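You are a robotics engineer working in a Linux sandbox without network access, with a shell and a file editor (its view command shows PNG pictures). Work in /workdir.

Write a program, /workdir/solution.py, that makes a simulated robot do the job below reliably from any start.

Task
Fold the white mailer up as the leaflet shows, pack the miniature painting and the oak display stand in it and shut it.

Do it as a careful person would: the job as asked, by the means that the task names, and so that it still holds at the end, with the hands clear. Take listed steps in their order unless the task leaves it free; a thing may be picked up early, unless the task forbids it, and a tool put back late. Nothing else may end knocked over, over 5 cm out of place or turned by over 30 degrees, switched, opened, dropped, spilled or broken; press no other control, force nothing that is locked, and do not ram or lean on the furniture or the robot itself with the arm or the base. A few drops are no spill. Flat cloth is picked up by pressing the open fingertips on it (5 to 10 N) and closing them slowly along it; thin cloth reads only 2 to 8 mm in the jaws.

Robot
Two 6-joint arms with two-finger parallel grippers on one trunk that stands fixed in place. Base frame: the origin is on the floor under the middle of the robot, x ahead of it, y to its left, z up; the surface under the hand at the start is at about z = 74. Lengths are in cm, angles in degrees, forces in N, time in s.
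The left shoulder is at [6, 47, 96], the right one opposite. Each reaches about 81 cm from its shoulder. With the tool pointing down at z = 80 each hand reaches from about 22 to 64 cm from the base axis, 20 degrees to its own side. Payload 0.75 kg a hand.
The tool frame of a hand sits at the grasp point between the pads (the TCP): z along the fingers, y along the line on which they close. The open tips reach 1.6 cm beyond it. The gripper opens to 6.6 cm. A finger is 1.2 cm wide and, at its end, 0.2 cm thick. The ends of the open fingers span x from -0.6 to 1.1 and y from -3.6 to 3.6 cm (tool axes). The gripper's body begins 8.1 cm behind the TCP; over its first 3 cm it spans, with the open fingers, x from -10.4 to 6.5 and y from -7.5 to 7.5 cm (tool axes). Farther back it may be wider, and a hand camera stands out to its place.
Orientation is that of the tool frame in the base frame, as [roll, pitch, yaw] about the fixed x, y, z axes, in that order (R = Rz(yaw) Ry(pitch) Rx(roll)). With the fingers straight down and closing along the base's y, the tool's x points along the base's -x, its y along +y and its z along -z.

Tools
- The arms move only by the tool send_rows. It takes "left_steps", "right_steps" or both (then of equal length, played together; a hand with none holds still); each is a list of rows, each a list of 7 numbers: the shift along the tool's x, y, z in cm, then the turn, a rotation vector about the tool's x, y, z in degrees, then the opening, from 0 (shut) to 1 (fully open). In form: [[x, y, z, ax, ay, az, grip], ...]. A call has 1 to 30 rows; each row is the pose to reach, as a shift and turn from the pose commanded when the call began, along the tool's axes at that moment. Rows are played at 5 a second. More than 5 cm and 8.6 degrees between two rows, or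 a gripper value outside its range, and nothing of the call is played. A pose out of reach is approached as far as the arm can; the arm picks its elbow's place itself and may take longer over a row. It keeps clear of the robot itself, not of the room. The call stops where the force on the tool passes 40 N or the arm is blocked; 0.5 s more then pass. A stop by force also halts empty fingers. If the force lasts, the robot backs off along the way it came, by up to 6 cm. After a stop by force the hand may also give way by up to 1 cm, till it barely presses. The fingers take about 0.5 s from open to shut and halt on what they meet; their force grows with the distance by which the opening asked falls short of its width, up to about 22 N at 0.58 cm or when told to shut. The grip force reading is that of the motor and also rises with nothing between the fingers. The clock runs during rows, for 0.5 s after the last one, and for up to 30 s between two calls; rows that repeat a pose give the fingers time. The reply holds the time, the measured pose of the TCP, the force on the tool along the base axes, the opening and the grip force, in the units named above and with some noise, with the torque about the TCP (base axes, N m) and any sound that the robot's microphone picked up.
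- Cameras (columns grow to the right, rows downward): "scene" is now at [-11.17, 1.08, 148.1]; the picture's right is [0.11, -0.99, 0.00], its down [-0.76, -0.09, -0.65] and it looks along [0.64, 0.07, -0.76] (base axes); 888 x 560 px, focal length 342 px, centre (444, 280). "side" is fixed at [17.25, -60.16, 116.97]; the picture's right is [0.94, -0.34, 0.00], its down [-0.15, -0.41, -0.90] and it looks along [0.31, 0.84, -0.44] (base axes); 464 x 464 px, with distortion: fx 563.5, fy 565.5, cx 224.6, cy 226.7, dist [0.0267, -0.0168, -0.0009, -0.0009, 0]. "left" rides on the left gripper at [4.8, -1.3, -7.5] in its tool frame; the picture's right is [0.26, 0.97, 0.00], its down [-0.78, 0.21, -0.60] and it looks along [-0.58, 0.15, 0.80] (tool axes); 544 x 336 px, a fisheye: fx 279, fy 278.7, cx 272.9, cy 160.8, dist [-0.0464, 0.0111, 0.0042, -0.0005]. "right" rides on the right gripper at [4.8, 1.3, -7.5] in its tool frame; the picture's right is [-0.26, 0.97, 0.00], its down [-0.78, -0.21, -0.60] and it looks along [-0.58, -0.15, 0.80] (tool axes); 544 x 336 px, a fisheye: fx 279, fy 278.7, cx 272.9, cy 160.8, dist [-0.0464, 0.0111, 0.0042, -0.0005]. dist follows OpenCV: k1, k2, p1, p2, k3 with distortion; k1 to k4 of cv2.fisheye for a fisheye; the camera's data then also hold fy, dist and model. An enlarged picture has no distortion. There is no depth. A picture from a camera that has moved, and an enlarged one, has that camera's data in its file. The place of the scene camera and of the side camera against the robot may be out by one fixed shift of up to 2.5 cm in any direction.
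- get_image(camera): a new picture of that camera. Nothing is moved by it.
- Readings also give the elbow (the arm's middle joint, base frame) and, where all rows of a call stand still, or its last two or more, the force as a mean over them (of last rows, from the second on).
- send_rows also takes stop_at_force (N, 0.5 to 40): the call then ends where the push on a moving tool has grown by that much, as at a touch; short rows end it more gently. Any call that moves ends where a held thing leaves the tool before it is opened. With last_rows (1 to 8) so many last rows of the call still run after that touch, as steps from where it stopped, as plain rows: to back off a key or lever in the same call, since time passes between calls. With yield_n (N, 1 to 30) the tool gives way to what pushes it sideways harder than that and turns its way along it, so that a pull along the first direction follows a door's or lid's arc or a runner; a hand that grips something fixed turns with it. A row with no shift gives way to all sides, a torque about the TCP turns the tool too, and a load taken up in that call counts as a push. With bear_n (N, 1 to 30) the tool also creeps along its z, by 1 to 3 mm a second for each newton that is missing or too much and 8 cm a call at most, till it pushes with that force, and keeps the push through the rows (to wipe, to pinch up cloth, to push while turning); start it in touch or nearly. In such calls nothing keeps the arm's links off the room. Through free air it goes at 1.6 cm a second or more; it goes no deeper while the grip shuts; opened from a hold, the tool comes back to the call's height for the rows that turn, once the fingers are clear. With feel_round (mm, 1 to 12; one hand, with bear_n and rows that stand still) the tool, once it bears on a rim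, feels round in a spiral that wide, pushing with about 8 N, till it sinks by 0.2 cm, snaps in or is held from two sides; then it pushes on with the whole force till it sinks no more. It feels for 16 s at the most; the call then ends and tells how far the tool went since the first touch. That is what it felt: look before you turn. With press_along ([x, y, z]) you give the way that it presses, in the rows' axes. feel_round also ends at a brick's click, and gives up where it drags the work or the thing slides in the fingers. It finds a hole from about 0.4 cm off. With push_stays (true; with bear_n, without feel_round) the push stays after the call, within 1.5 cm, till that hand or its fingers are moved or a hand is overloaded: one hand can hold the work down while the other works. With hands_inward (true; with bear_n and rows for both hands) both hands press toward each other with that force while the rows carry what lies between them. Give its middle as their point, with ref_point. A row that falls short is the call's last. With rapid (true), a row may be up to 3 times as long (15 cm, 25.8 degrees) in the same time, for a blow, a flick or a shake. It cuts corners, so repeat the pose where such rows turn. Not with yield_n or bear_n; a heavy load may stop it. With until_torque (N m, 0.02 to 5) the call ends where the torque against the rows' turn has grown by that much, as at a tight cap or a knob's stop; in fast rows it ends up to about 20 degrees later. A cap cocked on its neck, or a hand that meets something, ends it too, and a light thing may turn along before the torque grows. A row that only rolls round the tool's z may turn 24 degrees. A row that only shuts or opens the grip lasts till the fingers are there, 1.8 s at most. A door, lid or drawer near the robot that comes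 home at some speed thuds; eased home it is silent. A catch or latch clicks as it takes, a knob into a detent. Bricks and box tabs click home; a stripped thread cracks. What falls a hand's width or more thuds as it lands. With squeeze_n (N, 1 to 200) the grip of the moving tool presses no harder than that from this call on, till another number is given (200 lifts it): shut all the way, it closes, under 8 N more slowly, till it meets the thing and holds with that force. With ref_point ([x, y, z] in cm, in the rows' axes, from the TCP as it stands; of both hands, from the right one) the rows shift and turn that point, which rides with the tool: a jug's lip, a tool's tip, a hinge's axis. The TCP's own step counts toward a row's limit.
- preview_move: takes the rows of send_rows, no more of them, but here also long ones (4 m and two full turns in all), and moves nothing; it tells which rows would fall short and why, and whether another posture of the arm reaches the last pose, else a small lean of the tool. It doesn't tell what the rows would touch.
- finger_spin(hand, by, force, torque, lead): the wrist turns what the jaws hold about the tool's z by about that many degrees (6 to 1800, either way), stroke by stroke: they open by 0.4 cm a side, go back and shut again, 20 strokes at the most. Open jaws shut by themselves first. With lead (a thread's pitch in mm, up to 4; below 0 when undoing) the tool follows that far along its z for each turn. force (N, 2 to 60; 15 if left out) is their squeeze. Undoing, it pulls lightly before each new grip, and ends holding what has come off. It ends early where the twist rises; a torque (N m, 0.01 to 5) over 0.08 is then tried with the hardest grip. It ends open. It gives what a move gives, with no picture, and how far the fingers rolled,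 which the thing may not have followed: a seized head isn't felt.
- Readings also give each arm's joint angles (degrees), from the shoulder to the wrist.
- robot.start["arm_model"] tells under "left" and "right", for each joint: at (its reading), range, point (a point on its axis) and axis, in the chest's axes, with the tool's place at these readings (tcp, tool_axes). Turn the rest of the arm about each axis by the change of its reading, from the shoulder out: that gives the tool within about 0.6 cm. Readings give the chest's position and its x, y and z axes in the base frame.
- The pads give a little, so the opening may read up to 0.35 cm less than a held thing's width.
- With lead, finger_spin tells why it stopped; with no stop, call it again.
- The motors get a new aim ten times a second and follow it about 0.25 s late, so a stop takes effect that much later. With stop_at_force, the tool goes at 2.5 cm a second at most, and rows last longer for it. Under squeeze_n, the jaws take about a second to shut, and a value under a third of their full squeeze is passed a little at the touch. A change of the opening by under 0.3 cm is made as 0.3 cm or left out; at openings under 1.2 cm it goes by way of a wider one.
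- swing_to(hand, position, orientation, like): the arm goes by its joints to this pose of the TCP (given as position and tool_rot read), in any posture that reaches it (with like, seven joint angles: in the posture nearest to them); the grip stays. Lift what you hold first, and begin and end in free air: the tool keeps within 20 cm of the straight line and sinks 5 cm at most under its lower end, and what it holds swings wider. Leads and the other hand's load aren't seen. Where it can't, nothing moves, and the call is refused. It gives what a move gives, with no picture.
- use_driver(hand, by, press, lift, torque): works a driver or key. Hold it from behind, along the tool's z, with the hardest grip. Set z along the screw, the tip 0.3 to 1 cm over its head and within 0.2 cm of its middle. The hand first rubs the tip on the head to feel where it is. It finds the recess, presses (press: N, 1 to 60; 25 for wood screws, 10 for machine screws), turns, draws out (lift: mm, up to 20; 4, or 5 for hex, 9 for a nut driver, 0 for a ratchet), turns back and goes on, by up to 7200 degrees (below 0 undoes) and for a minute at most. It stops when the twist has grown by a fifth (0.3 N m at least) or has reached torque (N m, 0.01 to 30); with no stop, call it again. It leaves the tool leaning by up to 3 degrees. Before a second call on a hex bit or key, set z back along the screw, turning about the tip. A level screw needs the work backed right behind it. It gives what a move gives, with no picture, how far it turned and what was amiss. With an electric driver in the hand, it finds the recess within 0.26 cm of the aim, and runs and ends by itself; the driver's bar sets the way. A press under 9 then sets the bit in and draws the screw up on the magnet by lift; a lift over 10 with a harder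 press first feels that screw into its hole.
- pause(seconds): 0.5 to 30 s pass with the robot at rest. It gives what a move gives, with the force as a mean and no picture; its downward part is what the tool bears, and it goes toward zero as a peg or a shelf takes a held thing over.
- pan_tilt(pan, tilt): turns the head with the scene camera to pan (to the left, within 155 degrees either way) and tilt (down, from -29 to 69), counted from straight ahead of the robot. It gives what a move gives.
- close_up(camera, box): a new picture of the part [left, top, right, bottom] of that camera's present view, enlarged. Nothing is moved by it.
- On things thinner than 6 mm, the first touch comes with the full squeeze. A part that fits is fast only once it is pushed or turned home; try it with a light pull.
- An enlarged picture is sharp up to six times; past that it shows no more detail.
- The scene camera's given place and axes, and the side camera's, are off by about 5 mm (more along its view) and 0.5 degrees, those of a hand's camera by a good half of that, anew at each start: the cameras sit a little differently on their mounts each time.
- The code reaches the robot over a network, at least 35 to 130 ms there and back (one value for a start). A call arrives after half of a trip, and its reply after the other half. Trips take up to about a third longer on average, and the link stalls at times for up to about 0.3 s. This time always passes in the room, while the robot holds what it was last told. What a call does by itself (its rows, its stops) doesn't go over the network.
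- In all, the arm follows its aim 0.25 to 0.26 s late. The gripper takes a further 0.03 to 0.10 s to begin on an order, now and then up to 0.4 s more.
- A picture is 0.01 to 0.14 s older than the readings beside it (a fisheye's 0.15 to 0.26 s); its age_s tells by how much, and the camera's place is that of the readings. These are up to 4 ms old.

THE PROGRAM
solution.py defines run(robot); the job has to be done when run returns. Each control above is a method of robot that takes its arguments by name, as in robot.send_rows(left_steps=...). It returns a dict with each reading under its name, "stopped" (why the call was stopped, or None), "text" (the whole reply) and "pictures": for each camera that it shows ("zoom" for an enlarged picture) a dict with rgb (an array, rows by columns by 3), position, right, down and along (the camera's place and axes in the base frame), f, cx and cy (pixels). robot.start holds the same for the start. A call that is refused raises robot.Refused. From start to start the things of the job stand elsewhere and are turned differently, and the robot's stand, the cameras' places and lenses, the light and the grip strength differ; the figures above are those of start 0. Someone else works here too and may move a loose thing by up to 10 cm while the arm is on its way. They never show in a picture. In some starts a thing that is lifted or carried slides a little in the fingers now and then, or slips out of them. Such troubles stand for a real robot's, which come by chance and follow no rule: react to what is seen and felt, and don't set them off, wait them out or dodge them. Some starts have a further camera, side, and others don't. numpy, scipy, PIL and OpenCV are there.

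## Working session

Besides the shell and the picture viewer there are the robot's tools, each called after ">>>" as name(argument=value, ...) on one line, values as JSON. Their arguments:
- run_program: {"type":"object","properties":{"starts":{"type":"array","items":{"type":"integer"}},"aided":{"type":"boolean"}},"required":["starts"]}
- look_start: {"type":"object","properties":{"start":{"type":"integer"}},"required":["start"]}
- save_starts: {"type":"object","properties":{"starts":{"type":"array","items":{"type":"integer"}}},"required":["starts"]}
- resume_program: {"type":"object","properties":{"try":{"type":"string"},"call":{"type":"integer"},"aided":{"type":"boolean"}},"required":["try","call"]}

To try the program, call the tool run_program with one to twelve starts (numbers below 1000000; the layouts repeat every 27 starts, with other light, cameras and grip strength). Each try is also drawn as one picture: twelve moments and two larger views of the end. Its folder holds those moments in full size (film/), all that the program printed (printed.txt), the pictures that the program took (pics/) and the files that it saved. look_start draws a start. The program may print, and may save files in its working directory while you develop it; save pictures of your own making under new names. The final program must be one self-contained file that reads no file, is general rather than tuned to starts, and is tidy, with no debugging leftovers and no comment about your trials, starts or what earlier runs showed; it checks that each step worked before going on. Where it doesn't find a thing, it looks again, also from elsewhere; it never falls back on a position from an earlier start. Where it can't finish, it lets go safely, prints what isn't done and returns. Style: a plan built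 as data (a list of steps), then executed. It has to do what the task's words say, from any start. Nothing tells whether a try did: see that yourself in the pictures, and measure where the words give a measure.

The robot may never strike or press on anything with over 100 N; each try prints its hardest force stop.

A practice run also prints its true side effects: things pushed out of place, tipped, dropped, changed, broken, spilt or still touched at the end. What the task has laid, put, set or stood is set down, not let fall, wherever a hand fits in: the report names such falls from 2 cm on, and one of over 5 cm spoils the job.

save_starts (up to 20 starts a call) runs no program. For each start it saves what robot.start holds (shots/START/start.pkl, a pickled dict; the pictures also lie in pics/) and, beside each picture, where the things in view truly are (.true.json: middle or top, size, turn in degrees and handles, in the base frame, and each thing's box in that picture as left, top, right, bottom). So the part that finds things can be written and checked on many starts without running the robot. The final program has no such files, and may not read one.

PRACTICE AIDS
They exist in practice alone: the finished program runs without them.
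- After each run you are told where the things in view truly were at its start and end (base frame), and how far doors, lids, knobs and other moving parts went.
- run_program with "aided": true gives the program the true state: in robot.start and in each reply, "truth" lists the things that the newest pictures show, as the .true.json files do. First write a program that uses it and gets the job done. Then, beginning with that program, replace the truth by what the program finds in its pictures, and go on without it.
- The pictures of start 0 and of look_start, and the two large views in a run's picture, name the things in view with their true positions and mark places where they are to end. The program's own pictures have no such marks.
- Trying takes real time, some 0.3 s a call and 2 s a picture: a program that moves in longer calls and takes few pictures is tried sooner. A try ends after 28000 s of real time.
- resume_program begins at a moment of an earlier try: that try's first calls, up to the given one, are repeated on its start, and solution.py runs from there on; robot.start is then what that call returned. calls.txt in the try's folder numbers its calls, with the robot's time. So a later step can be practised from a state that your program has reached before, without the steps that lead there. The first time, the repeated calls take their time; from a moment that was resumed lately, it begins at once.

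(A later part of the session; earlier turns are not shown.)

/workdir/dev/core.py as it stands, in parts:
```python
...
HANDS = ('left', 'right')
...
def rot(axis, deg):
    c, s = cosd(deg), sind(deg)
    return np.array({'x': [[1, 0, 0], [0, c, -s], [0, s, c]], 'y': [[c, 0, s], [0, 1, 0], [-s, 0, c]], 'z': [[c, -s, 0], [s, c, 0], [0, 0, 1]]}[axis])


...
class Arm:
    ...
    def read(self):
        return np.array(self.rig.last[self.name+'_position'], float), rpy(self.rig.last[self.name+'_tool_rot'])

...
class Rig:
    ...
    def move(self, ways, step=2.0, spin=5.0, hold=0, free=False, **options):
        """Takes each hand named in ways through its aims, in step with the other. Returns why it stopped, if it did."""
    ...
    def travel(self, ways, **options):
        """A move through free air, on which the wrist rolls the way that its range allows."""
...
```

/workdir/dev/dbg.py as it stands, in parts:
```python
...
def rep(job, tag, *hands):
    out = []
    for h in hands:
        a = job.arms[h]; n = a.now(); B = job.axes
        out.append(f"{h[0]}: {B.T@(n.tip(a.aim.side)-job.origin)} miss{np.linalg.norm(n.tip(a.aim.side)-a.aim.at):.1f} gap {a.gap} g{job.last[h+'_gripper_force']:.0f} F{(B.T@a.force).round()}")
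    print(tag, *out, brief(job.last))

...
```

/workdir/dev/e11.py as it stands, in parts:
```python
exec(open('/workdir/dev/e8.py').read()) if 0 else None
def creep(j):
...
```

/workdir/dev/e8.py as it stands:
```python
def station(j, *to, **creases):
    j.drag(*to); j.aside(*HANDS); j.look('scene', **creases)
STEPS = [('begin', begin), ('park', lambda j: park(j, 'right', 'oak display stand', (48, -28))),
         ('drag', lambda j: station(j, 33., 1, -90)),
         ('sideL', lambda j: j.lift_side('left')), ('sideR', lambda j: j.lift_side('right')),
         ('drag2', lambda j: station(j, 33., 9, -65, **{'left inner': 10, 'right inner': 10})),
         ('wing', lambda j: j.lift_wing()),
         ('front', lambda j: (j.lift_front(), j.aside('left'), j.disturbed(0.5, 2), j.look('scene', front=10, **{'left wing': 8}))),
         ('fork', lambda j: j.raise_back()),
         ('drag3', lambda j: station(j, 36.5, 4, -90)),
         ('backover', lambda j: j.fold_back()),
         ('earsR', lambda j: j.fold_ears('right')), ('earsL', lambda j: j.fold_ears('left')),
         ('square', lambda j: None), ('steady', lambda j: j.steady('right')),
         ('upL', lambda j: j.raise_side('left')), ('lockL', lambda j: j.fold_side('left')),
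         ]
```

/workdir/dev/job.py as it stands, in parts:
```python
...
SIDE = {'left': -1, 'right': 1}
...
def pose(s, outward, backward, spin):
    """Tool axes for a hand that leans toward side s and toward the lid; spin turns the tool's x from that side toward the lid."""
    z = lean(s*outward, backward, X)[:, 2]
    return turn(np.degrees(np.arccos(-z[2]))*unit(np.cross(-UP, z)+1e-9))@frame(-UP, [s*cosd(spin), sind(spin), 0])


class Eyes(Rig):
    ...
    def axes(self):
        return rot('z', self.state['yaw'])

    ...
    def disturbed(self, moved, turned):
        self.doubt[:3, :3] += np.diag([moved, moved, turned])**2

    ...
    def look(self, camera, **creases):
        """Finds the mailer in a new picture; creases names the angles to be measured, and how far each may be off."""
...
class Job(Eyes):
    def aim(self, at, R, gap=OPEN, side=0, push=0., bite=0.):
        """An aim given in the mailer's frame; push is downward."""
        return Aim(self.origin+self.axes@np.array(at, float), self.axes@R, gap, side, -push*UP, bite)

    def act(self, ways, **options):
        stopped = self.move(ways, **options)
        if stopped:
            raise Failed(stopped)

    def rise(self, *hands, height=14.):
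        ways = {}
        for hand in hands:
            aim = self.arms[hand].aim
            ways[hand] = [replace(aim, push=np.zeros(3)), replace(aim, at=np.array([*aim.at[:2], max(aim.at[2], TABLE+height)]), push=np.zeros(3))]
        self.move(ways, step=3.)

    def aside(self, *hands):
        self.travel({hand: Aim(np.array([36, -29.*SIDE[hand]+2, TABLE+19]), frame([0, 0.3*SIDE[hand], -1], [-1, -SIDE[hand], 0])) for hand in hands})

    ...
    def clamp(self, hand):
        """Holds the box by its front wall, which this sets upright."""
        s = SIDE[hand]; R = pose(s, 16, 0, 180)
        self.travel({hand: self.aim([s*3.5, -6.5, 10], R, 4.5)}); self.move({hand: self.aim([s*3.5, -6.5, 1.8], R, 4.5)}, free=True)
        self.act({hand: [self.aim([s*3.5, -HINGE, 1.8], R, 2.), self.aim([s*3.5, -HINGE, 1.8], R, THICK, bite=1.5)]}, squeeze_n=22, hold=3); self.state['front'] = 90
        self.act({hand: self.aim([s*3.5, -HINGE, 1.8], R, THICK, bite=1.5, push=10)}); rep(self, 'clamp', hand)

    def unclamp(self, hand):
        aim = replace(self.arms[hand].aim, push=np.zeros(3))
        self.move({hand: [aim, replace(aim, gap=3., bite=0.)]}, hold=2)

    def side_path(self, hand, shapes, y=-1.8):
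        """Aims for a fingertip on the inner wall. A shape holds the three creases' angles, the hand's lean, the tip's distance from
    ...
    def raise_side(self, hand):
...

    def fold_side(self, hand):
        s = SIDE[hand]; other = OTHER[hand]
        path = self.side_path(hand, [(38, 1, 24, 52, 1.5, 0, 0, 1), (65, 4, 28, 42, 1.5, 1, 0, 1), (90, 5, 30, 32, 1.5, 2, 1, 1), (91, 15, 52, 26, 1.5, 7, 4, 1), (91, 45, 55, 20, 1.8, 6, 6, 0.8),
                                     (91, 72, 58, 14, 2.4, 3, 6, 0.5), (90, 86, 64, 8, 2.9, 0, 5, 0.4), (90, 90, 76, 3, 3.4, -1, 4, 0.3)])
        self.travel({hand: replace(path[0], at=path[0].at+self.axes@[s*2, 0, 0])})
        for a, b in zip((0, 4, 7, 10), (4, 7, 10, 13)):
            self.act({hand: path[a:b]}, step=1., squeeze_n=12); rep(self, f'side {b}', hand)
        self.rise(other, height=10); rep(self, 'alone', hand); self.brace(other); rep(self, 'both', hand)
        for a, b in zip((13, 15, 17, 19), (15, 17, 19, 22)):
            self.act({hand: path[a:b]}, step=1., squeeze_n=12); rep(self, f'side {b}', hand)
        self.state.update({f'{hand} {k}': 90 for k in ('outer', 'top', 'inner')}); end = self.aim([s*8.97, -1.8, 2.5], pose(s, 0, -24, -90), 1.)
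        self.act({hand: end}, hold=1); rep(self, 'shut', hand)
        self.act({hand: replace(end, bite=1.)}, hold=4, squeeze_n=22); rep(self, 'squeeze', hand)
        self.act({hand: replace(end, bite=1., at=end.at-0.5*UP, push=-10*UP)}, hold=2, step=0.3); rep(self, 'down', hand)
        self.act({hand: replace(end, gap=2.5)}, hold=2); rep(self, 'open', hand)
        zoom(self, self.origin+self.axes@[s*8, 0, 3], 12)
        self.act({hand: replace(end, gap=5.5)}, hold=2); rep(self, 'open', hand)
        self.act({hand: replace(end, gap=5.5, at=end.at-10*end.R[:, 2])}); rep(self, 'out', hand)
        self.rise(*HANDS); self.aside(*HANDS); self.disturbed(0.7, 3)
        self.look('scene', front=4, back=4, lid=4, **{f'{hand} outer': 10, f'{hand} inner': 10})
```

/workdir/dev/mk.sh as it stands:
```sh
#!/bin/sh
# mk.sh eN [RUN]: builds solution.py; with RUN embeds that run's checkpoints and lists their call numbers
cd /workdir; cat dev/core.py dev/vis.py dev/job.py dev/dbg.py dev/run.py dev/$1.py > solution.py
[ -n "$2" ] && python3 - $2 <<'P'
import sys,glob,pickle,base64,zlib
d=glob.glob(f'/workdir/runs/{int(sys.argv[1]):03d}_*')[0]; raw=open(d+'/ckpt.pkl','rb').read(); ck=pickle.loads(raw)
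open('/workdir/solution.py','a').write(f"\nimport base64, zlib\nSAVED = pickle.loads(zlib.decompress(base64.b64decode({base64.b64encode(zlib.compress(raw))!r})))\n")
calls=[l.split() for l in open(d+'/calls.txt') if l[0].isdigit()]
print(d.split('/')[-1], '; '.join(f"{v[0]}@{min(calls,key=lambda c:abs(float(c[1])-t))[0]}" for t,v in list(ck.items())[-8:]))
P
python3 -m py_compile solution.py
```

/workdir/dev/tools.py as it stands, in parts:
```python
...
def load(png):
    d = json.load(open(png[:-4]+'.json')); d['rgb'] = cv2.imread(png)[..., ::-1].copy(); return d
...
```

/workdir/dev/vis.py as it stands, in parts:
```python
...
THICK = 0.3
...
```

```bash
cd /workdir && python3 - <<'P'
s=open('dev/job.py').read()
i=s.index("    def fold_side(self, hand):")
s=s[:i]+'''    def wall_grip(self, hand, gap, z=2.5, **more):
        s = SIDE[hand]
        return self.aim([s*8.97, -1.8, z], pose(s, 0, -24, -90), gap, **more)

    def fold_side(self, hand):
        s = SIDE[hand]
        path = self.side_path(hand, [(38, 1, 24, 52, 1.5, 0, 0, 1), (65, 4, 28, 42, 1.5, 1, 0, 1), (90, 5, 30, 32, 1.5, 2, 1, 1), (91, 15, 52, 26, 1.5, 7, 4, 1), (91, 45, 55, 20, 1.8, 6, 6, 0.8),
                                     (91, 72, 58, 14, 2.4, 3, 6, 0.5), (90, 86, 64, 8, 2.9, 0, 5, 0.4), (90, 90, 76, 3, 3.4, -1, 4, 0.3)])
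        self.travel({hand: replace(path[0], at=path[0].at+self.axes@[s*2, 0, 0])})
        for a, b in zip((0, 7, 10, 13, 16, 19), (7, 10, 13, 16, 19, 22)):
            self.act({hand: path[a:b]}, step=1., squeeze_n=12); rep(self, f'side {b}', hand)
        self.state.update({f'{hand} {k}': 90 for k in ('outer', 'top', 'inner')})
        self.act({hand: self.wall_grip(hand, 1.)}, hold=1); rep(self, 'shut', hand)
        self.act({hand: self.wall_grip(hand, 0.9, bite=1., push=6)}, hold=4, squeeze_n=22); rep(self, 'squeeze', hand)

    def pull_back_wall(self, hand):
        """Sets the back wall upright by its ear."""
        s = SIDE[hand]; R = pose(s, 3, -28, -90)
        self.travel({hand: self.aim([s*9.3, 1, 10], R, 4.)}); self.move({hand: [self.aim([s*9.3, 2.4, 7], R, 4.), self.aim([s*9.3, 2.4, 3.6], R, 4.)]}, free=True); rep(self, 'in', hand)
        self.act({hand: self.aim([s*9.1, 2.4, 3.6], R, THICK, bite=1.5)}, squeeze_n=22, hold=3); rep(self, 'pinch', hand)
        self.act({hand: self.aim([s*9.1, 1.6, 2.5], rot('x', 10)@R, THICK, bite=1.5, push=8)}, step=0.3); self.state['back'] = 90; rep(self, 'pulled', hand)

    def seat(self, hand):
        s = SIDE[hand]
        for z in (2.1, 1.6, 1.1):
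            self.act({hand: self.wall_grip(hand, 0.9, z, bite=1., push=12)}, hold=2, step=0.3); rep(self, 'down', hand)
        self.act({hand: self.wall_grip(hand, 2.5, 1.5)}, hold=2); rep(self, 'open', hand)
        end = self.wall_grip(hand, 5.5, 1.5)
        self.act({hand: end}, hold=2); rep(self, 'open', hand)
        self.act({hand: replace(end, at=end.at-10*end.R[:, 2])}); rep(self, 'out', hand)
'''
open('dev/job.py','w').write(s)
e=open('dev/e8.py').read()
i=e.index("         ('square'")
e=e[:i]+'''         ('square', lambda j: None), ('clamp', lambda j: j.clamp('right')),
         ('upL', lambda j: j.raise_side('left')), ('rollL', lambda j: j.fold_side('left')),
         ('pull', lambda j: (j.unclamp('right'), rep(j, 'unclamped', 'right'), j.rise('right', height=10), j.pull_back_wall('right'))),
         ('seatL', lambda j: j.seat('left')),
         ('free', lambda j: (j.unclamp('right'), j.rise(*HANDS), j.aside(*HANDS), j.disturbed(0.7, 3), j.look('scene', front=4, back=4, lid=4, **{'left outer': 10, 'left inner': 10}))),
         ]
'''
open('dev/e8.py','w').write(e)
P
sh dev/mk.sh e8 39 && python3 dev/mock.py 4 clamp 2>&1 | cut -c1-600
```

```text
039_start4 wing@97; front@124; fork@148; drag3@159; backover@176; earsR@196; earsL@217; square@227
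clamp t=552: r front fcard 0.0 finger@4,-6,2
upL t=566: r front fcard 0.0 finger@4,-6,2
rollL t=579: l left_front_ear fcard -0.1 finger@-9,-2,2; l left_outer fcard -0.1 finger@-9,-2,2; l left_top fcard -0.1 finger@-9,-2,2; l left_inner fcard -0.1 finger@-9,-2,2; r front fcard 0.0 finger@4,-6,2; hands 1.6 @4,-6,2
pull t=590: l left_front_ear fcard -0.1 finger@-9,-2,2; l left_outer fcard -0.1 finger@-9,-2,2; l left_top fcard -0.1 finger@-9,-2,2; l left_inner fcard -0.1 finger@-9,-2,2; r right_front_ear fcard -0.1 finger@9,2,2; r right_back_ear fcard -0.0 finger@9,2,3; hands 1.6 @4,-6,2
seatL t=597: l front fcard -0.1 finger@-9,-2,1; l left_front_ear fcard -0.1 finger@-9,-2,1; l left_outer fcard -0.1 finger@-9,-2,1; l left_top fcard -0.1 finger@-9,-2,2; l left_inner fcard -0.1 finger@-9,-2,1; r right_front_ear fcard -0.1 finger@9,2,2; r right_back_ear fcard -0.0 finger@9,2,2
free t=603: 
```

>>> resume_program(try="039_start4", call=227, aided=true)

```text
start 4: the program ran to its end; ended at 699 s after 46 calls; force stops 1, the hardest at 45 N; side effects: mailer right back ear is still touched; mailer left inner is still touched; picture: runs/045_start4/film.png
truly, at the start (base frame, cm): white mailer middle [36.2, 12.9, 74.1], turned -126.0 degrees; miniature painting middle [35.5, 42.6, 74.9], turned -35.0 degrees; white mailer inside top [36.5, 12.7, 74.3], turned -126.0 degrees; oak display stand middle [43.8, -13.6, 74.8], turned -30.0 degrees; white mailer right wall top middle [27.1, 0.2, 74.1], turned to 0.0 degrees (shut 90.0, open 0.0); white mailer right outer wall middle [29.0, 2.9, 74.1], turned to -0.0 degrees (shut 90.0, open 0.0); white mailer right inner wall middle [25.2, -2.4, 74.1], turned to 0.0 degrees (shut 90.0, open 0.0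); white mailer right back ear middle [36.4, -1.4, 74.1], turned to 0.0 degrees (shut 90.0, open 0.0); white mailer right front ear middle [22.6, 8.5, 74.1], turned to -0.0 degrees (shut 90.0, open 0.0); white mailer right lid wing middle [44.1, -5.5, 74.1], turned to 0.0 degrees (shut 90.0, open 0.0); white mailer back wall middle [43.2, 7.9, 74.1], turned to -0.0 degrees (shut 90.0, open 0.0); white mailer front wall middle [29.2, 17.9, 74.1], turned to 0.0 degrees (shut 90.0, open 0.0); white mailer lid middle [50.1, 3.0, 74.1], turned to -0.0 degrees (shut 90.0, open 0.0); white mailer left front ear middle [36.0, 27.2, 74.1], turned to -0.0 degrees (shut 90.0, open 0.0); white mailer left inner wall middle [47.2, 28.2, 74.1], turned to 0.0 degrees (shut 90.0, open 0.0); white mailer left wall top middle [45.3, 25.6, 74.1], turned to 0.0 degrees (shut 90.0, open 0.0)
truly, at the end (base frame, cm): white mailer middle [36.9, 4.3, 74.2], turned -86.0 degrees; miniature painting middle [35.5, 42.6, 74.9], turned -35.0 degrees; white mailer inside top [37.3, 4.4, 74.3], turned -86.0 degrees; oak display stand middle [48.0, -27.3, 74.8], turned 1.0 degrees; white mailer left front ear middle [32.7, 13.0, 77.3], turned to 89.8 degrees (shut 90.0, open 0.0); white mailer left outer wall middle [36.3, 13.6, 77.1], turned to 90.2 degrees (shut 90.0, open 0.0); white mailer left inner wall middle [36.3, 12.9, 77.5], turned to 115.2 degrees (shut 90.0, open 0.0); white mailer right back ear middle [40.7, -4.4, 76.9], turned to 89.4 degrees (shut 90.0, open 0.0); white mailer left wall top middle [36.3, 13.3, 80.2], turned to 61.8 degrees (shut 90.0, open 0.0); white mailer right front ear middle [34.1, -4.9, 77.3], turned to 89.1 degrees (shut 90.0, open 0.0); white mailer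 left back ear middle [39.4, 13.5, 76.9], turned to 89.7 degrees (shut 90.0, open 0.0); white mailer right outer wall middle [37.8, -7.9, 74.2], turned to 0.1 degrees (shut 90.0, open 0.0); white mailer right wall top middle [38.1, -11.2, 74.2], turned to 0.4 degrees (shut 90.0, open 0.0); white mailer right lid wing middle [43.2, -5.6, 85.6], turned to 0.0 degrees (shut 90.0, open 0.0); white mailer front wall middle [30.9, 3.9, 77.0], turned to 82.4 degrees (shut 90.0, open 0.0); white mailer right inner wall middle [38.3, -14.2, 75.3], turned to 22.6 degrees (shut 90.0, open 0.0)
truly, parts that move: white mailer right wall top turns from 90 (shut) to 0 (open) degrees: 0 at the start, 0 to 0.4 on the way, 0.4 at the end; white mailer right outer wall turns from 90 (shut) to 0 (open) degrees: -0 at the start, -0 to 0.1 on the way, 0.1 at the end; white mailer right inner wall turns from 90 (shut) to 0 (open) degrees: 0 at the start, 0 to 22.6 on the way, 22.6 at the end; white mailer right back ear turns from 90 (shut) to 0 (open) degrees: 0 at the start, 0 to 91.3 on the way, 89.4 at the end; white mailer right front ear turns from 90 (shut) to 0 (open) degrees: -0 at the start, -0 to 89.1 on the way, 89.1 at the end; white mailer right lid wing turns from 90 (shut) to 0 (open) degrees: 0 at the start, 0 to 0 on the way, 0 at the end; white mailer back wall turns from 90 (shut) to 0 (open) degrees: -0 at the start, -0 to 89.8 on the way, 89.8 at the end; white mailer front wall turns from 90 (shut) to 0 (open) degrees: 0 at the start, 0 to 90.2 on the way, 82.4 at the end
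out=90 Ltop=16 RbE=84 RfE=89 b=78 f=90
side 13 l: [-6.64 -1.75  6.46] miss0.3 gap 4.26 g0 F[-10.  -4.   6.] box 36.9,4.1,-86 LbE=93 LfE=90 Lin=50 LlidW=14 Lout=90 Ltop=51 RbE=84 RfE=89 b=78 f=90
side 16 l: [-6.32 -1.88  4.67] miss0.3 gap 3.6 g1 F[-10.  -5.   6.] box 36.9,4.1,-86 LbE=90 LfE=89 Lin=73 LlidW=14 Lout=88 Ltop=63 RbE=84 RfE=89 b=78 f=90
side 19 l: [-6.62 -1.83  3.68] miss0.3 gap 2.95 g2 F[-8. -3.  8.] box 36.9,4.1,-86 LbE=89 LfE=89 Lin=92 LlidW=14 Lout=88 Ltop=60 RbE=84 RfE=89 b=78 f=90
side 22 l: [-7.13 -1.74  2.96] miss0.5 gap 2.02 g2 F[1. 0. 5.] box 37.0,4.2,-86 LbE=89 LfE=90 Lin=107 LlidW=14 Lout=89 Ltop=56 RbE=84 RfE=89 b=80 f=90
shut l: [-8.36 -1.78  2.81] miss0.7 gap 1.48 g11 F[-5. -2.  3.] box 36.9,4.2,-86 LbE=90 LfE=90 Lin=113 LlidW=14 Lout=90 Ltop=57 RbE=84 RfE=89 b=80 f=90
squeeze l: [-8.66 -1.75  2.79] miss0.4 gap 0.83 g20 F[ 8.  1. 11.] box 36.9,4.2,-86 LbE=90 LfE=90 Lin=121 LlidW=14 Lout=90 Ltop=58 RbE=84 RfE=89 b=81 f=90
   box 36.9,4.2,-86 LbE=90 LfE=90 Lin=120 LlidW=14 Lout=90 Ltop=59 RbE=84 RfE=89 b=81 f=90
== pull
unclamped r: [ 3.29 -5.48  1.9 ] miss0.3 gap 3.02 g0 F[-9.  6. -2.] box 36.9,4.2,-86 LbE=90 LfE=90 Lin=120 LlidW=14 Lout=90 Ltop=60 RbE=84 RfE=89 b=81 f=90
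in r: [9.04 2.22 3.44] miss0.4 gap 3.93 g0 F[-3. -0.  6.] box 36.9,4.3,-86 LbE=90 LfE=90 Lin=119 Lout=90 Ltop=61 RbE=84 RfE=89 b=82 f=90
pinch r: [9.11 2.65 3.7 ] miss0.3 gap 0.22 g26 F[ 8. -5.  3.] box 37.0,4.3,-86 LbE=90 LfE=90 Lin=119 Lout=90 Ltop=61 RbE=91 RfE=89 b=82 f=90
pulled r: [9.14 2.46 3.33] miss1.2 gap 0.22 g26 F[-2.  5. 21.] box 36.9,4.3,-86 LbE=90 LfE=90 Lin=119 Lout=90 Ltop=61 RbE=91 RfE=89 b=86 f=90
   box 36.9,4.3,-86 LbE=90 LfE=90 Lin=119 Lout=90 Ltop=61 RbE=91 RfE=89 b=90 f=90
== seatL
down l: [-8.76 -1.73  2.75] miss0.7 gap 0.83 g20 F[-8. -5. 29.] box 36.9,4.3,-86 LbE=90 LfE=90 Lin=118 Lout=90 Ltop=61 RbE=90 RfE=89 Rin=23 f=90
down l: [-8.77 -1.64  2.38] miss0.8 gap 0.84 g20 F[-8. -7. 30.] box 36.9,4.3,-86 LbE=90 LfE=90 Lin=118 Lout=90 Ltop=62 RbE=90 RfE=89 Rin=23 f=90
down l: [-8.77 -1.53  1.97] miss0.9 gap 0.84 g21 F[-10.  -7.  31.] box 36.9,4.3,-86 LbE=90 LfE=90 Lin=117 Lout=90 Ltop=62 RbE=90 RfE=89 Rin=23 f=90
  ! ['stopped in row 2 (left hand): the force on the tool passed its limit at 45 N (the readings are from after the stop); the commanded pose is now the measured one']
FAILED stopped in row 2 (left hand): the force on the tool passed its limit at 45 N (the readings are from after the stop); the commanded pose is now the measured one
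```

```bash
cd /workdir
python3 - <<'P'
e=open('dev/e8.py').read()
i=e.index("         ('seatL'")
e=e[:i]+'''         ('letgo', lambda j: (j.unclamp('right'), rep(j, 'unclamped', 'right'), j.rise('right', height=10), j.act({'left': j.wall_grip('left', 0.9, bite=1., push=10)}))),
         ('upR', lambda j: j.raise_side('right')), ('rollR', lambda j: j.fold_side('right')),
         ('openR', lambda j: (j.act({'right': j.wall_grip('right', 3)}, hold=3), rep(j, 'open', 'right'), j.act({'right': j.wall_grip('right', 5.5)}, hold=3), rep(j, 'open', 'right'))),
         ]
'''
open('dev/e8.py','w').write(e)
P
sh dev/mk.sh e8 39 && python3 dev/mock.py 4 letgo 2>&1 | sed 's/[lr] [a-z_]* fcard [-0-9.]* finger@[-0-9,]*;* *//g' | cut -c1-600
```

```text
039_start4 wing@97; front@124; fork@148; drag3@159; backover@176; earsR@196; earsL@217; square@227
letgo t=593: 
upR t=607: 
rollR t=621: 
openR t=623: 
```

>>> resume_program(try="039_start4", call=227, aided=true)

```text
start 4: the program ran to its end; ended at 739 s after 72 calls; force stops 0; side effects: mailer right inner is still touched; mailer left side is still touched; mailer left inner is still touched; picture: runs/046_start4/film.png
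truly, at the start (base frame, cm): white mailer middle [36.2, 12.9, 74.1], turned -126.0 degrees; miniature painting middle [35.5, 42.6, 74.9], turned -35.0 degrees; white mailer inside top [36.5, 12.7, 74.3], turned -126.0 degrees; oak display stand middle [43.8, -13.6, 74.8], turned -30.0 degrees; white mailer right wall top middle [27.1, 0.2, 74.1], turned to 0.0 degrees (shut 90.0, open 0.0); white mailer right outer wall middle [29.0, 2.9, 74.1], turned to -0.0 degrees (shut 90.0, open 0.0); white mailer right inner wall middle [25.2, -2.4, 74.1], turned to 0.0 degrees (shut 90.0, open 0.0); white mailer right back ear middle [36.4, -1.4, 74.1], turned to 0.0 degrees (shut 90.0, open 0.0); white mailer right front ear middle [22.6, 8.5, 74.1], turned to -0.0 degrees (shut 90.0, open 0.0); white mailer right lid wing middle [44.1, -5.5, 74.1], turned to 0.0 degrees (shut 90.0, open 0.0); white mailer back wall middle [43.2, 7.9, 74.1], turned to -0.0 degrees (shut 90.0, open 0.0); white mailer front wall middle [29.2, 17.9, 74.1], turned to 0.0 degrees (shut 90.0, open 0.0); white mailer lid middle [50.1, 3.0, 74.1], turned to -0.0 degrees (shut 90.0, open 0.0); white mailer left front ear middle [36.0, 27.2, 74.1], turned to -0.0 degrees (shut 90.0, open 0.0); white mailer left inner wall middle [47.2, 28.2, 74.1], turned to 0.0 degrees (shut 90.0, open 0.0); white mailer left wall top middle [45.3, 25.6, 74.1], turned to 0.0 degrees (shut 90.0, open 0.0)
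truly, at the end (base frame, cm): white mailer middle [37.2, 4.4, 74.1], turned -86.0 degrees; miniature painting middle [35.5, 42.6, 74.9], turned -35.0 degrees; white mailer inside top [37.6, 4.4, 74.3], turned -86.0 degrees; oak display stand middle [48.0, -27.3, 74.8], turned 1.0 degrees; white mailer left front ear middle [33.3, 13.1, 77.0], turned to 89.8 degrees (shut 90.0, open 0.0); white mailer right front ear middle [34.6, -4.8, 77.0], turned to 89.4 degrees (shut 90.0, open 0.0); white mailer left inner wall middle [36.5, 13.1, 77.4], turned to 115.2 degrees (shut 90.0, open 0.0); white mailer left outer wall middle [36.5, 13.7, 77.1], turned to 90.2 degrees (shut 90.0, open 0.0); white mailer right outer wall middle [37.9, -5.0, 77.1], turned to 88.4 degrees (shut 90.0, open 0.0); white mailer right inner wall middle [37.7, -2.7, 77.7], turned to 52.7 degrees (shut 90.0, open 0.0); white mailer left wall top middle [36.5, 13.4, 80.2], turned to 64.6 degrees (shut 90.0, open 0.0); white mailer right wall top middle [37.9, -4.7, 80.0], turned to 92.0 degrees (shut 90.0, open 0.0); white mailer left back ear middle [39.7, 13.6, 77.0], turned to 89.7 degrees (shut 90.0, open 0.0); white mailer right back ear middle [41.0, -4.4, 77.0], turned to 89.4 degrees (shut 90.0, open 0.0); white mailer front wall middle [31.5, 4.0, 77.1], turned to 88.4 degrees (shut 90.0, open 0.0); white mailer left lid wing middle [41.9, 15.1, 85.6], turned to 7.0 degrees (shut 90.0, open 0.0)
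truly, parts that move: white mailer right wall top turns from 90 (shut) to 0 (open) degrees: 0 at the start, 0 to 98.2 on the way, 92 at the end; white mailer right outer wall turns from 90 (shut) to 0 (open) degrees: -0 at the start, -0 to 90.5 on the way, 88.4 at the end; white mailer right inner wall turns from 90 (shut) to 0 (open) degrees: 0 at the start, 0 to 64.4 on the way, 52.7 at the end; white mailer right back ear turns from 90 (shut) to 0 (open) degrees: 0 at the start, 0 to 90.7 on the way, 89.4 at the end; white mailer right front ear turns from 90 (shut) to 0 (open) degrees: -0 at the start, -0 to 90.1 on the way, 89.4 at the end; white mailer right lid wing turns from 90 (shut) to 0 (open) degrees: 0 at the start, 0 to 0 on the way, 0 at the end; white mailer back wall turns from 90 (shut) to 0 (open) degrees: -0 at the start, -0 to 90.9 on the way, 90.1 at the end; white mailer front wall turns from 90 (shut) to 0 (open) degrees: 0 at the start, 0 to 89.5 on the way, 88.4 at the end
r: [11.72 -1.68  9.58] miss0.2 gap 0.06 g0 F[ 11. -11.   4.] box 37.2,4.4,-86 LbE=90 LfE=90 Lin=116 Lout=90 Ltop=64 RbE=87 RfE=89 Rin=48 Rout=54 Rtop=11 f=89
up 9 r: [ 6.25 -1.59  9.78] miss0.3 gap 0.06 g0 F[ 13. -11.   4.] box 37.2,4.4,-86 LbE=90 LfE=90 Lin=116 Lout=90 Ltop=64 RbE=90 RfE=90 Rin=39 Rout=90 Rtop=8 f=89
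off r: [20.88 -2.17  7.37] miss0.5 gap 0.06 g0 F[-7. 12. -8.] box 37.2,4.4,-86 LbE=90 LfE=90 Lin=116 LlidW=7 Lout=90 Ltop=64 RfE=89 Rin=25 Rout=43 Rtop=1 b=90 f=89
   box 37.2,4.4,-86 LbE=90 LfE=90 Lin=116 LlidW=7 Lout=90 Ltop=64 RfE=89 Rin=25 Rout=43 Rtop=1 b=90 f=89
== rollR
side 7 r: [ 8.8  -1.48  8.35] miss0.4 gap 3.93 g0 F[ 11. -10.   5.] box 37.2,4.4,-86 LbE=90 LfE=90 Lin=116 Lout=90 Ltop=64 RbE=90 RfE=90 Rin=26 Rout=90 Rtop=3 f=89
side 10 r: [ 7.61 -1.57  7.65] miss0.3 gap 4.19 g0 F[ 16. -10.   6.] box 37.2,4.4,-86 LbE=90 LfE=90 Lin=116 Lout=90 Ltop=64 RbE=90 RfE=90 Rin=49 Rout=90 Rtop=16 f=89
side 13 r: [ 6.67 -1.75  6.42] miss0.2 gap 4.21 g0 F[14. -8.  6.] box 37.2,4.4,-86 LbE=90 LfE=90 Lin=116 Lout=90 Ltop=64 RbE=90 RfE=90 Rin=51 Rout=90 Rtop=46 f=89
side 16 r: [ 6.47 -1.92  4.56] miss0.4 gap 3.64 g0 F[13. -8.  6.] box 37.2,4.4,-86 LbE=90 LfE=90 Lin=116 Lout=90 Ltop=64 RbE=90 RfE=90 Rin=52 Rout=90 Rtop=77 f=89
side 19 r: [ 7.05 -1.76  3.27] miss0.4 gap 2.9 g0 F[12. -8.  6.] box 37.2,4.4,-86 LbE=90 LfE=90 Lin=116 LlidW=7 Lout=90 Ltop=64 RbE=89 RfE=89 Rin=52 Rout=89 Rtop=97 f=88
side 22 r: [ 7.6  -1.63  2.73] miss0.2 gap 2.11 g5 F[13. -9.  7.] box 37.2,4.4,-86 LbE=90 LfE=90 Lin=116 LlidW=7 Lout=90 Ltop=64 RbE=90 RfE=89 Rin=62 Rout=89 Rtop=98 f=88
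shut r: [ 8.65 -1.66  2.85] miss0.5 gap 2.09 g13 F[13. -6.  3.] box 37.2,4.4,-86 LbE=90 LfE=90 Lin=116 LlidW=7 Lout=90 Ltop=64 RbE=90 RfE=89 Rin=62 Rout=89 Rtop=98 f=88
squeeze r: [ 8.69 -1.64  2.71] miss0.4 gap 2.04 g20 F[ 9. -6. 10.] box 37.2,4.4,-86 LbE=90 LfE=90 Lin=115 LlidW=7 Lout=90 Ltop=64 RbE=90 RfE=89 Rin=63 Rout=89 Rtop=97 f=88
   box 37.2,4.4,-86 LbE=90 LfE=90 Lin=115 LlidW=7 Lout=90 Ltop=64 RbE=90 RfE=89 Rin=64 Rout=89 Rtop=97 f=88
== openR
open r: [ 8.93 -1.69  2.38] miss0.2 gap 3.07 g1 F[-6.  3.  2.] box 37.2,4.4,-86 LbE=90 LfE=90 Lin=115 LlidW=7 Lout=90 Ltop=65 RbE=90 RfE=89 Rin=62 Rout=89 Rtop=98 f=88
open r: [ 8.89 -1.67  2.55] miss0.2 gap 5.49 g1 F[-13.   8.  -9.] box 37.2,4.4,-86 LbE=90 LfE=90 Lin=115 LlidW=7 Lout=90 Ltop=65 RbE=89 RfE=89 Rin=53 Rout=88 Rtop=92 f=88
   box 37.2,4.4,-86 LbE=90 LfE=90 Lin=115 LlidW=7 Lout=90 Ltop=65 RbE=89 RfE=89 Rin=53 Rout=88 Rtop=92 f=88
```

```bash
cd /workdir
ls runs/044_start4/pics | grep -v json | tr '\n' ' '; python3 - <<'P'
import cv2,numpy as np
a=cv2.imread('/workdir/runs/044_start4/pics/303_zoom.png'); print(a.shape)
A=cv2.resize(a[380:560,640:860],None,fx=4,fy=4,interpolation=cv2.INTER_CUBIC)
B=cv2.resize(a[160:340,220:440],None,fx=4,fy=4,interpolation=cv2.INTER_CUBIC)
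cv2.imwrite('/workdir/tmp/a.png',np.hstack([A,B]))
P
```

```text
000_left.png 000_right.png 000_scene.png 000_side.png 001_scene.png 002_left.png 003_right.png 007_zoom.png 010_left.png 012_left.png 015_left.png 017_left.png 021_right.png 023_right.png 026_right.png 028_right.png 032_scene.png 044_scene.png 055_zoom.png 058_scene.png 063_left.png 076_scene.png 081_right.png 094_scene.png 104_zoom.png 106_scene.png 110_left.png 121_scene.png 125_left.png 153_zoom.png 155_scene.png 161_left.png 178_zoom.png 180_scene.png 189_zoom.png 191_scene.png 208_zoom.png 210_scene.png 231_zoom.png 233_scene.png 254_zoom.png 256_scene.png 259_scene.png 265_scene.png 275_scene.png 297_scene.png 298_zoom.png 303_zoom.png 305_scene.png (560, 888, 3)
```

View /workdir/tmp/a.png

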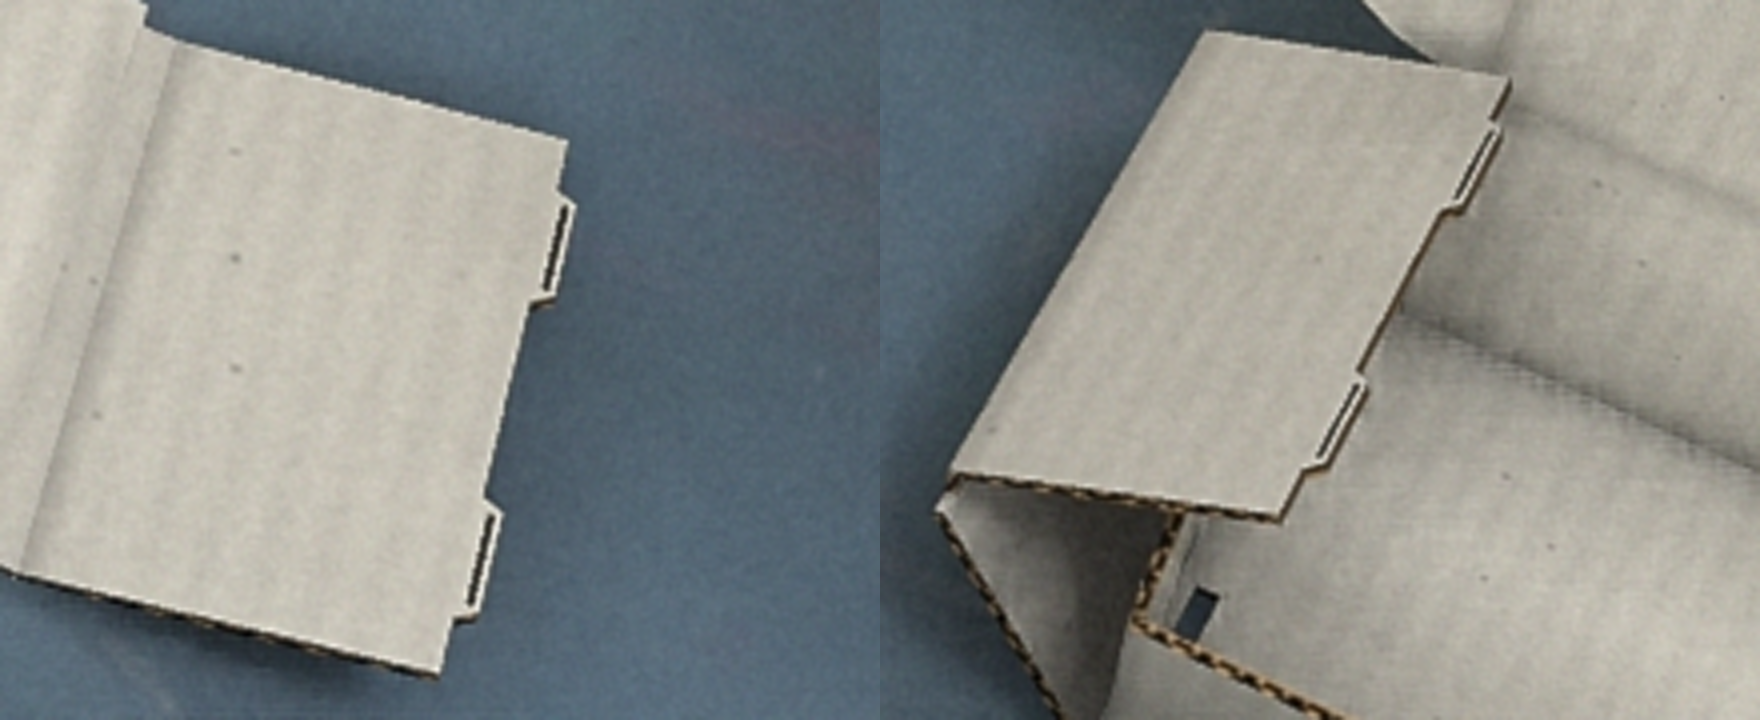

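```bash
cd /workdir && python3 - <<'P'
import cv2,numpy as np
ims=[cv2.resize(cv2.imread(f'/workdir/runs/044_start4/pics/{n}.png'),None,fx=1.6,fy=1.6,interpolation=cv2.INTER_CUBIC) for n in ('063_left','081_right')]
cv2.imwrite('/workdir/tmp/a.png',np.hstack(ims))
P
grep -n "" runs/044_start4/printed.txt | sed -n 17,30p | cut -c1-200
```

```text
17:== sideL
18:look left [ 0.11 -0.13  0.06  0.19  0.01  0.06] [ 32.72   2.63 -94.71] left inner=-0~1 98/179
19:down l: [-15.95   0.03   0.37] miss0.4 gap 6.38 g3 F[-11. -14.  16.] box 32.5,2.5,-95 
20:close l: [-16.22   0.05   0.32] miss0.7 gap 5.12 g9 F[-12. -12.  25.] box 32.5,2.5,-95 
21:roll l: [-15.89   0.13   0.76] miss0.6 gap 5.12 g10 F[-11.  -8.  23.] box 32.5,2.5,-95 Lin=52
22:back l: [-15.63   0.28   0.39] miss0.3 gap 6.33 g0 F[ 7.  9. -3.] box 32.5,2.4,-95 Lin=22
23:   box 32.5,2.4,-95 Lin=22
24:== sideR
25:look right [0.19 0.39 0.1  0.26 0.04 0.59] [ 32.73   2.28 -95.32] right inner=0~1 104/173
26:down r: [15.38 -0.08  0.42] miss0.2 gap 6.3 g0 F[ 4. -2.  6.] box 32.5,2.4,-95 Lin=22
27:close r: [16.05 -0.02  0.2 ] miss0.5 gap 5.46 g10 F[ 21. -10.  25.] box 32.6,2.4,-95 Lin=22
28:roll r: [15.93  0.01  0.44] miss0.4 gap 5.33 g9 F[22. -9. 20.] box 32.7,2.5,-96 Lin=22 Rin=52
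29:back r: [15.5  -0.27  0.3 ] miss0.3 gap 6.36 g1 F[-12.   7.  -7.] box 32.7,2.6,-96 Lin=22 Rin=23
30:   box 32.7,2.6,-96 Lin=22 Rin=23
```

View /workdir/tmp/a.png

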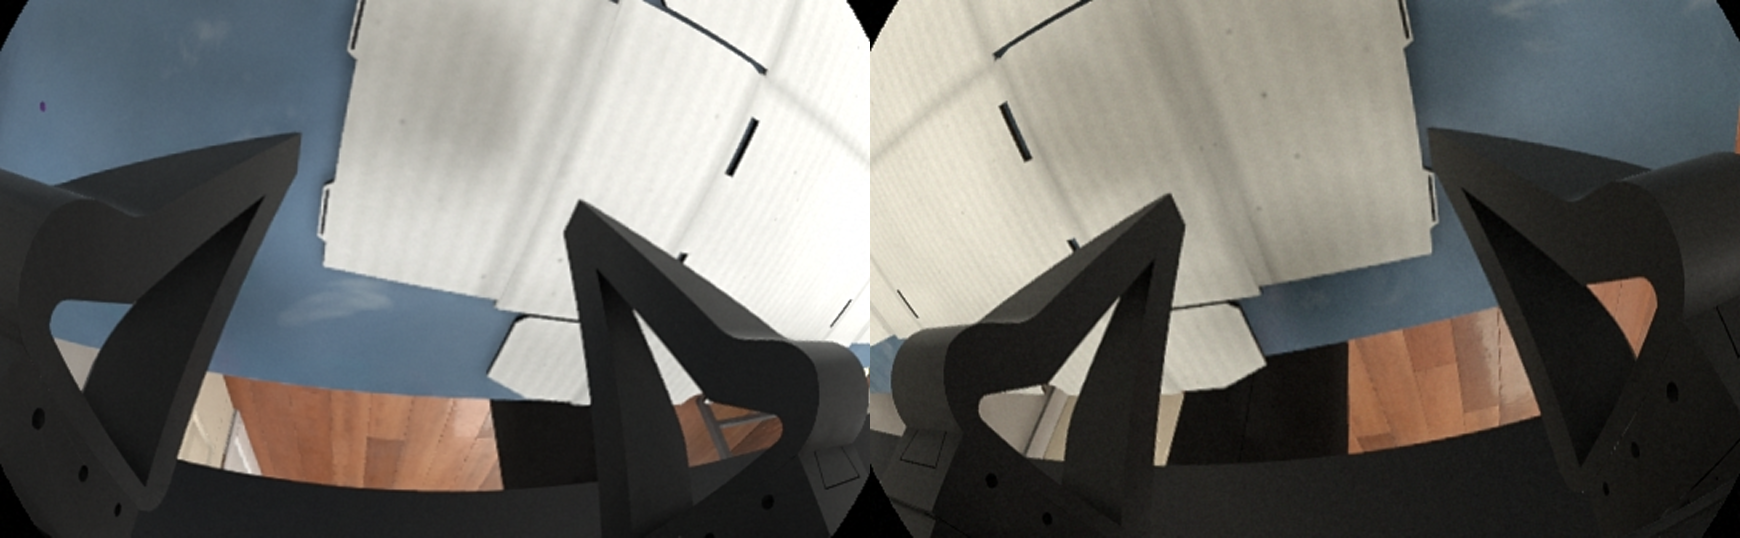

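```bash
cd /workdir && python3 - <<'P'
import cv2,numpy as np
a=cv2.imread('/workdir/runs/044_start4/pics/063_left.png')
b=cv2.imread('/workdir/runs/044_start4/pics/081_right.png')
f=lambda i:cv2.resize(i,None,fx=8,fy=8,interpolation=cv2.INTER_CUBIC)
cv2.imwrite('/workdir/tmp/a.png',np.hstack([f(a[100:170,185:235]),f(a[0:70,200:250]),f(b[95:165,325:375]),f(a[60:130,440:490])]))
P
python3 - <<'P'
import json
t=json.load(open('/workdir/shots/4/pics/000_scene.true.json'))
if isinstance(t,dict): t=next(v for v in t.values() if isinstance(v,list))
for x in t:
    if 'inner' in x['name'] or x['name']=='white mailer' or 'inside' in x['name'] or 'top' in x['name'] or 'ear' in x['name'] or 'wing' in x['name']: print(x)
P
```

```text
{'name': 'white mailer', 'centre': [36.2, 12.9, 74.1], 'size': [18.6, 11.3, 0.3], 'yaw': -126.0, 'tilt': 0, 'foot_top_z': [74.0, 74.3], 'box': [492, 272, 573, 348]}
{'name': 'white mailer inside', 'top': [36.5, 12.7, 74.3], 'size': [14.2, 8.6], 'yaw': -126.0}
{'name': 'white mailer right wall top', 'centre': [27.1, 0.2, 74.1], 'moves': 'turns', 'axis': [-0.81, 0.58, 0.0], 'pivot': [27.3, 0.5, 74.1], 'now': 0.0, 'shut_open': [90.0, 0.0], 'box': [545, 354, 589, 374]}
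{'name': 'white mailer right inner wall', 'centre': [25.2, -2.4, 74.1], 'handles': [[24.0, -4.1, 74.1]], 'moves': 'turns', 'axis': [-0.81, 0.58, 0.0], 'pivot': [26.9, 0.0, 74.1], 'now': 0.0, 'shut_open': [90.0, 0.0], 'box': [546, 356, 604, 392]}
{'name': 'white mailer right back ear', 'centre': [36.4, -1.4, 74.1], 'handles': [[34.9, -2.7, 74.1]], 'moves': 'turns', 'axis': [-0.81, 0.58, 0.0], 'pivot': [38.0, 0.5, 74.1], 'now': 0.0, 'shut_open': [90.0, 0.0], 'box': [573, 322, 601, 348]}
{'name': 'white mailer right front ear', 'centre': [22.6, 8.5, 74.1], 'handles': [[21.8, 6.7, 74.1]], 'moves': 'turns', 'axis': [-0.81, 0.58, 0.0], 'pivot': [23.9, 10.6, 74.1], 'now': -0.0, 'shut_open': [90.0, 0.0], 'box': [509, 348, 539, 370]}
{'name': 'white mailer right lid wing', 'centre': [44.1, -5.5, 74.1], 'handles': [[43.8, -7.8, 74.1]], 'moves': 'turns', 'axis': [-0.81, 0.58, 0.0], 'pivot': [45.1, -3.6, 74.1], 'now': 0.0, 'shut_open': [90.0, 0.0], 'box': [592, 305, 635, 329]}
{'name': 'white mailer left front ear', 'centre': [36.0, 27.2, 74.1], 'handles': [[37.5, 28.5, 74.1]], 'moves': 'turns', 'axis': [0.81, -0.58, 0.0], 'pivot': [34.4, 25.3, 74.1], 'now': -0.0, 'shut_open': [90.0, 0.0], 'box': [467, 272, 491, 293]}
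{'name': 'white mailer left inner wall', 'centre': [47.2, 28.2, 74.1], 'handles': [[48.4, 29.9, 74.1]], 'moves': 'turns', 'axis': [0.81, -0.58, 0.0], 'pivot': [45.5, 25.8, 74.1], 'now': 0.0, 'shut_open': [90.0, 0.0], 'box': [473, 240, 517, 266]}
{'name': 'white mailer left wall top', 'centre': [45.3, 25.6, 74.1], 'moves': 'turns', 'axis': [0.81, -0.58, 0.0], 'pivot': [45.1, 25.3, 74.1], 'now': 0.0, 'shut_open': [90.0, 0.0], 'box': [481, 254, 518, 268]}
```

View /workdir/tmp/a.png

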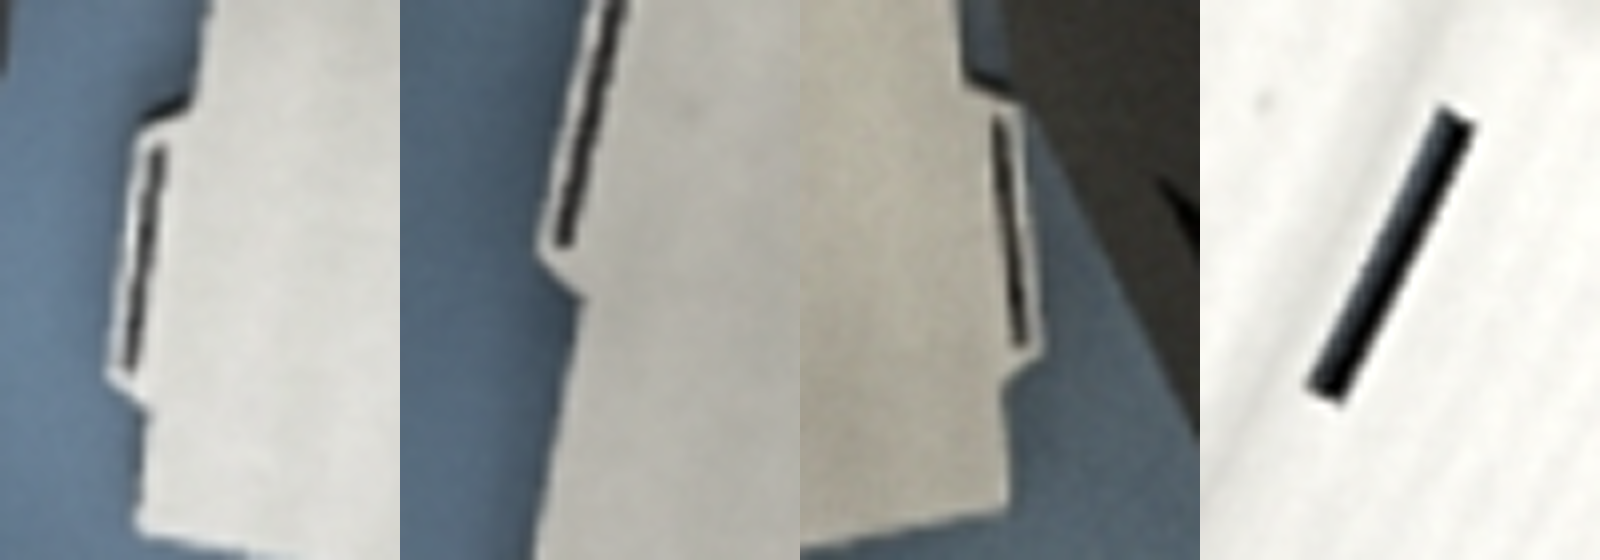

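```bash
cd /workdir && python3 - <<'P'
s=open('dev/job.py').read()
i=s.index("    def fold_side(self, hand):"); k=s.index("    def pull_back_wall")
s=s[:i]+'''    def fold_side(self, hand):
        s = SIDE[hand]
        path = self.side_path(hand, [(38, 1, 24, 52, 1.5, 0, 0, 1), (65, 4, 28, 42, 1.5, 1, 0, 1), (90, 5, 30, 32, 1.5, 2, 1, 1), (91, 15, 52, 26, 1.5, 7, 4, 1), (91, 45, 55, 20, 1.8, 6, 6, 0.8),
                                     (91, 72, 58, 14, 2.4, 3, 6, 0.5), (90, 88, 62, 8, 2.6, 0, 4, 0.4), (90, 82, 78, 3, 2.6, -1, 0, 0.3)])
        self.travel({hand: replace(path[0], at=path[0].at+self.axes@[s*2, 0, 0])})
        for a, b in zip((0, 13, 16, 19), (13, 16, 19, 22)):
            self.act({hand: path[a:b]}, step=1., squeeze_n=12); rep(self, f'side {b}', hand)
        self.state.update({f'{hand} {k}': 90 for k in ('outer', 'top', 'inner')})
        for z in (3.6, 3.9, 4.2, 4.5):
            self.act({hand: self.wall_grip(hand, 0.9, z, bite=1.)}, hold=3, squeeze_n=22); rep(self, 'squeeze', hand)
            if self.arms[hand].gap < 1.05:
                break
        for z in (z-0.4, z-0.8, 2.5):
            self.act({hand: self.wall_grip(hand, 0.9, z, bite=1., push=6)}, hold=1); rep(self, 'down', hand)

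'''+s[k:]
open('dev/job.py','w').write(s)
P
sh dev/mk.sh e8 39
```

```text
039_start4 wing@97; front@124; fork@148; drag3@159; backover@176; earsR@196; earsL@217; square@227
```

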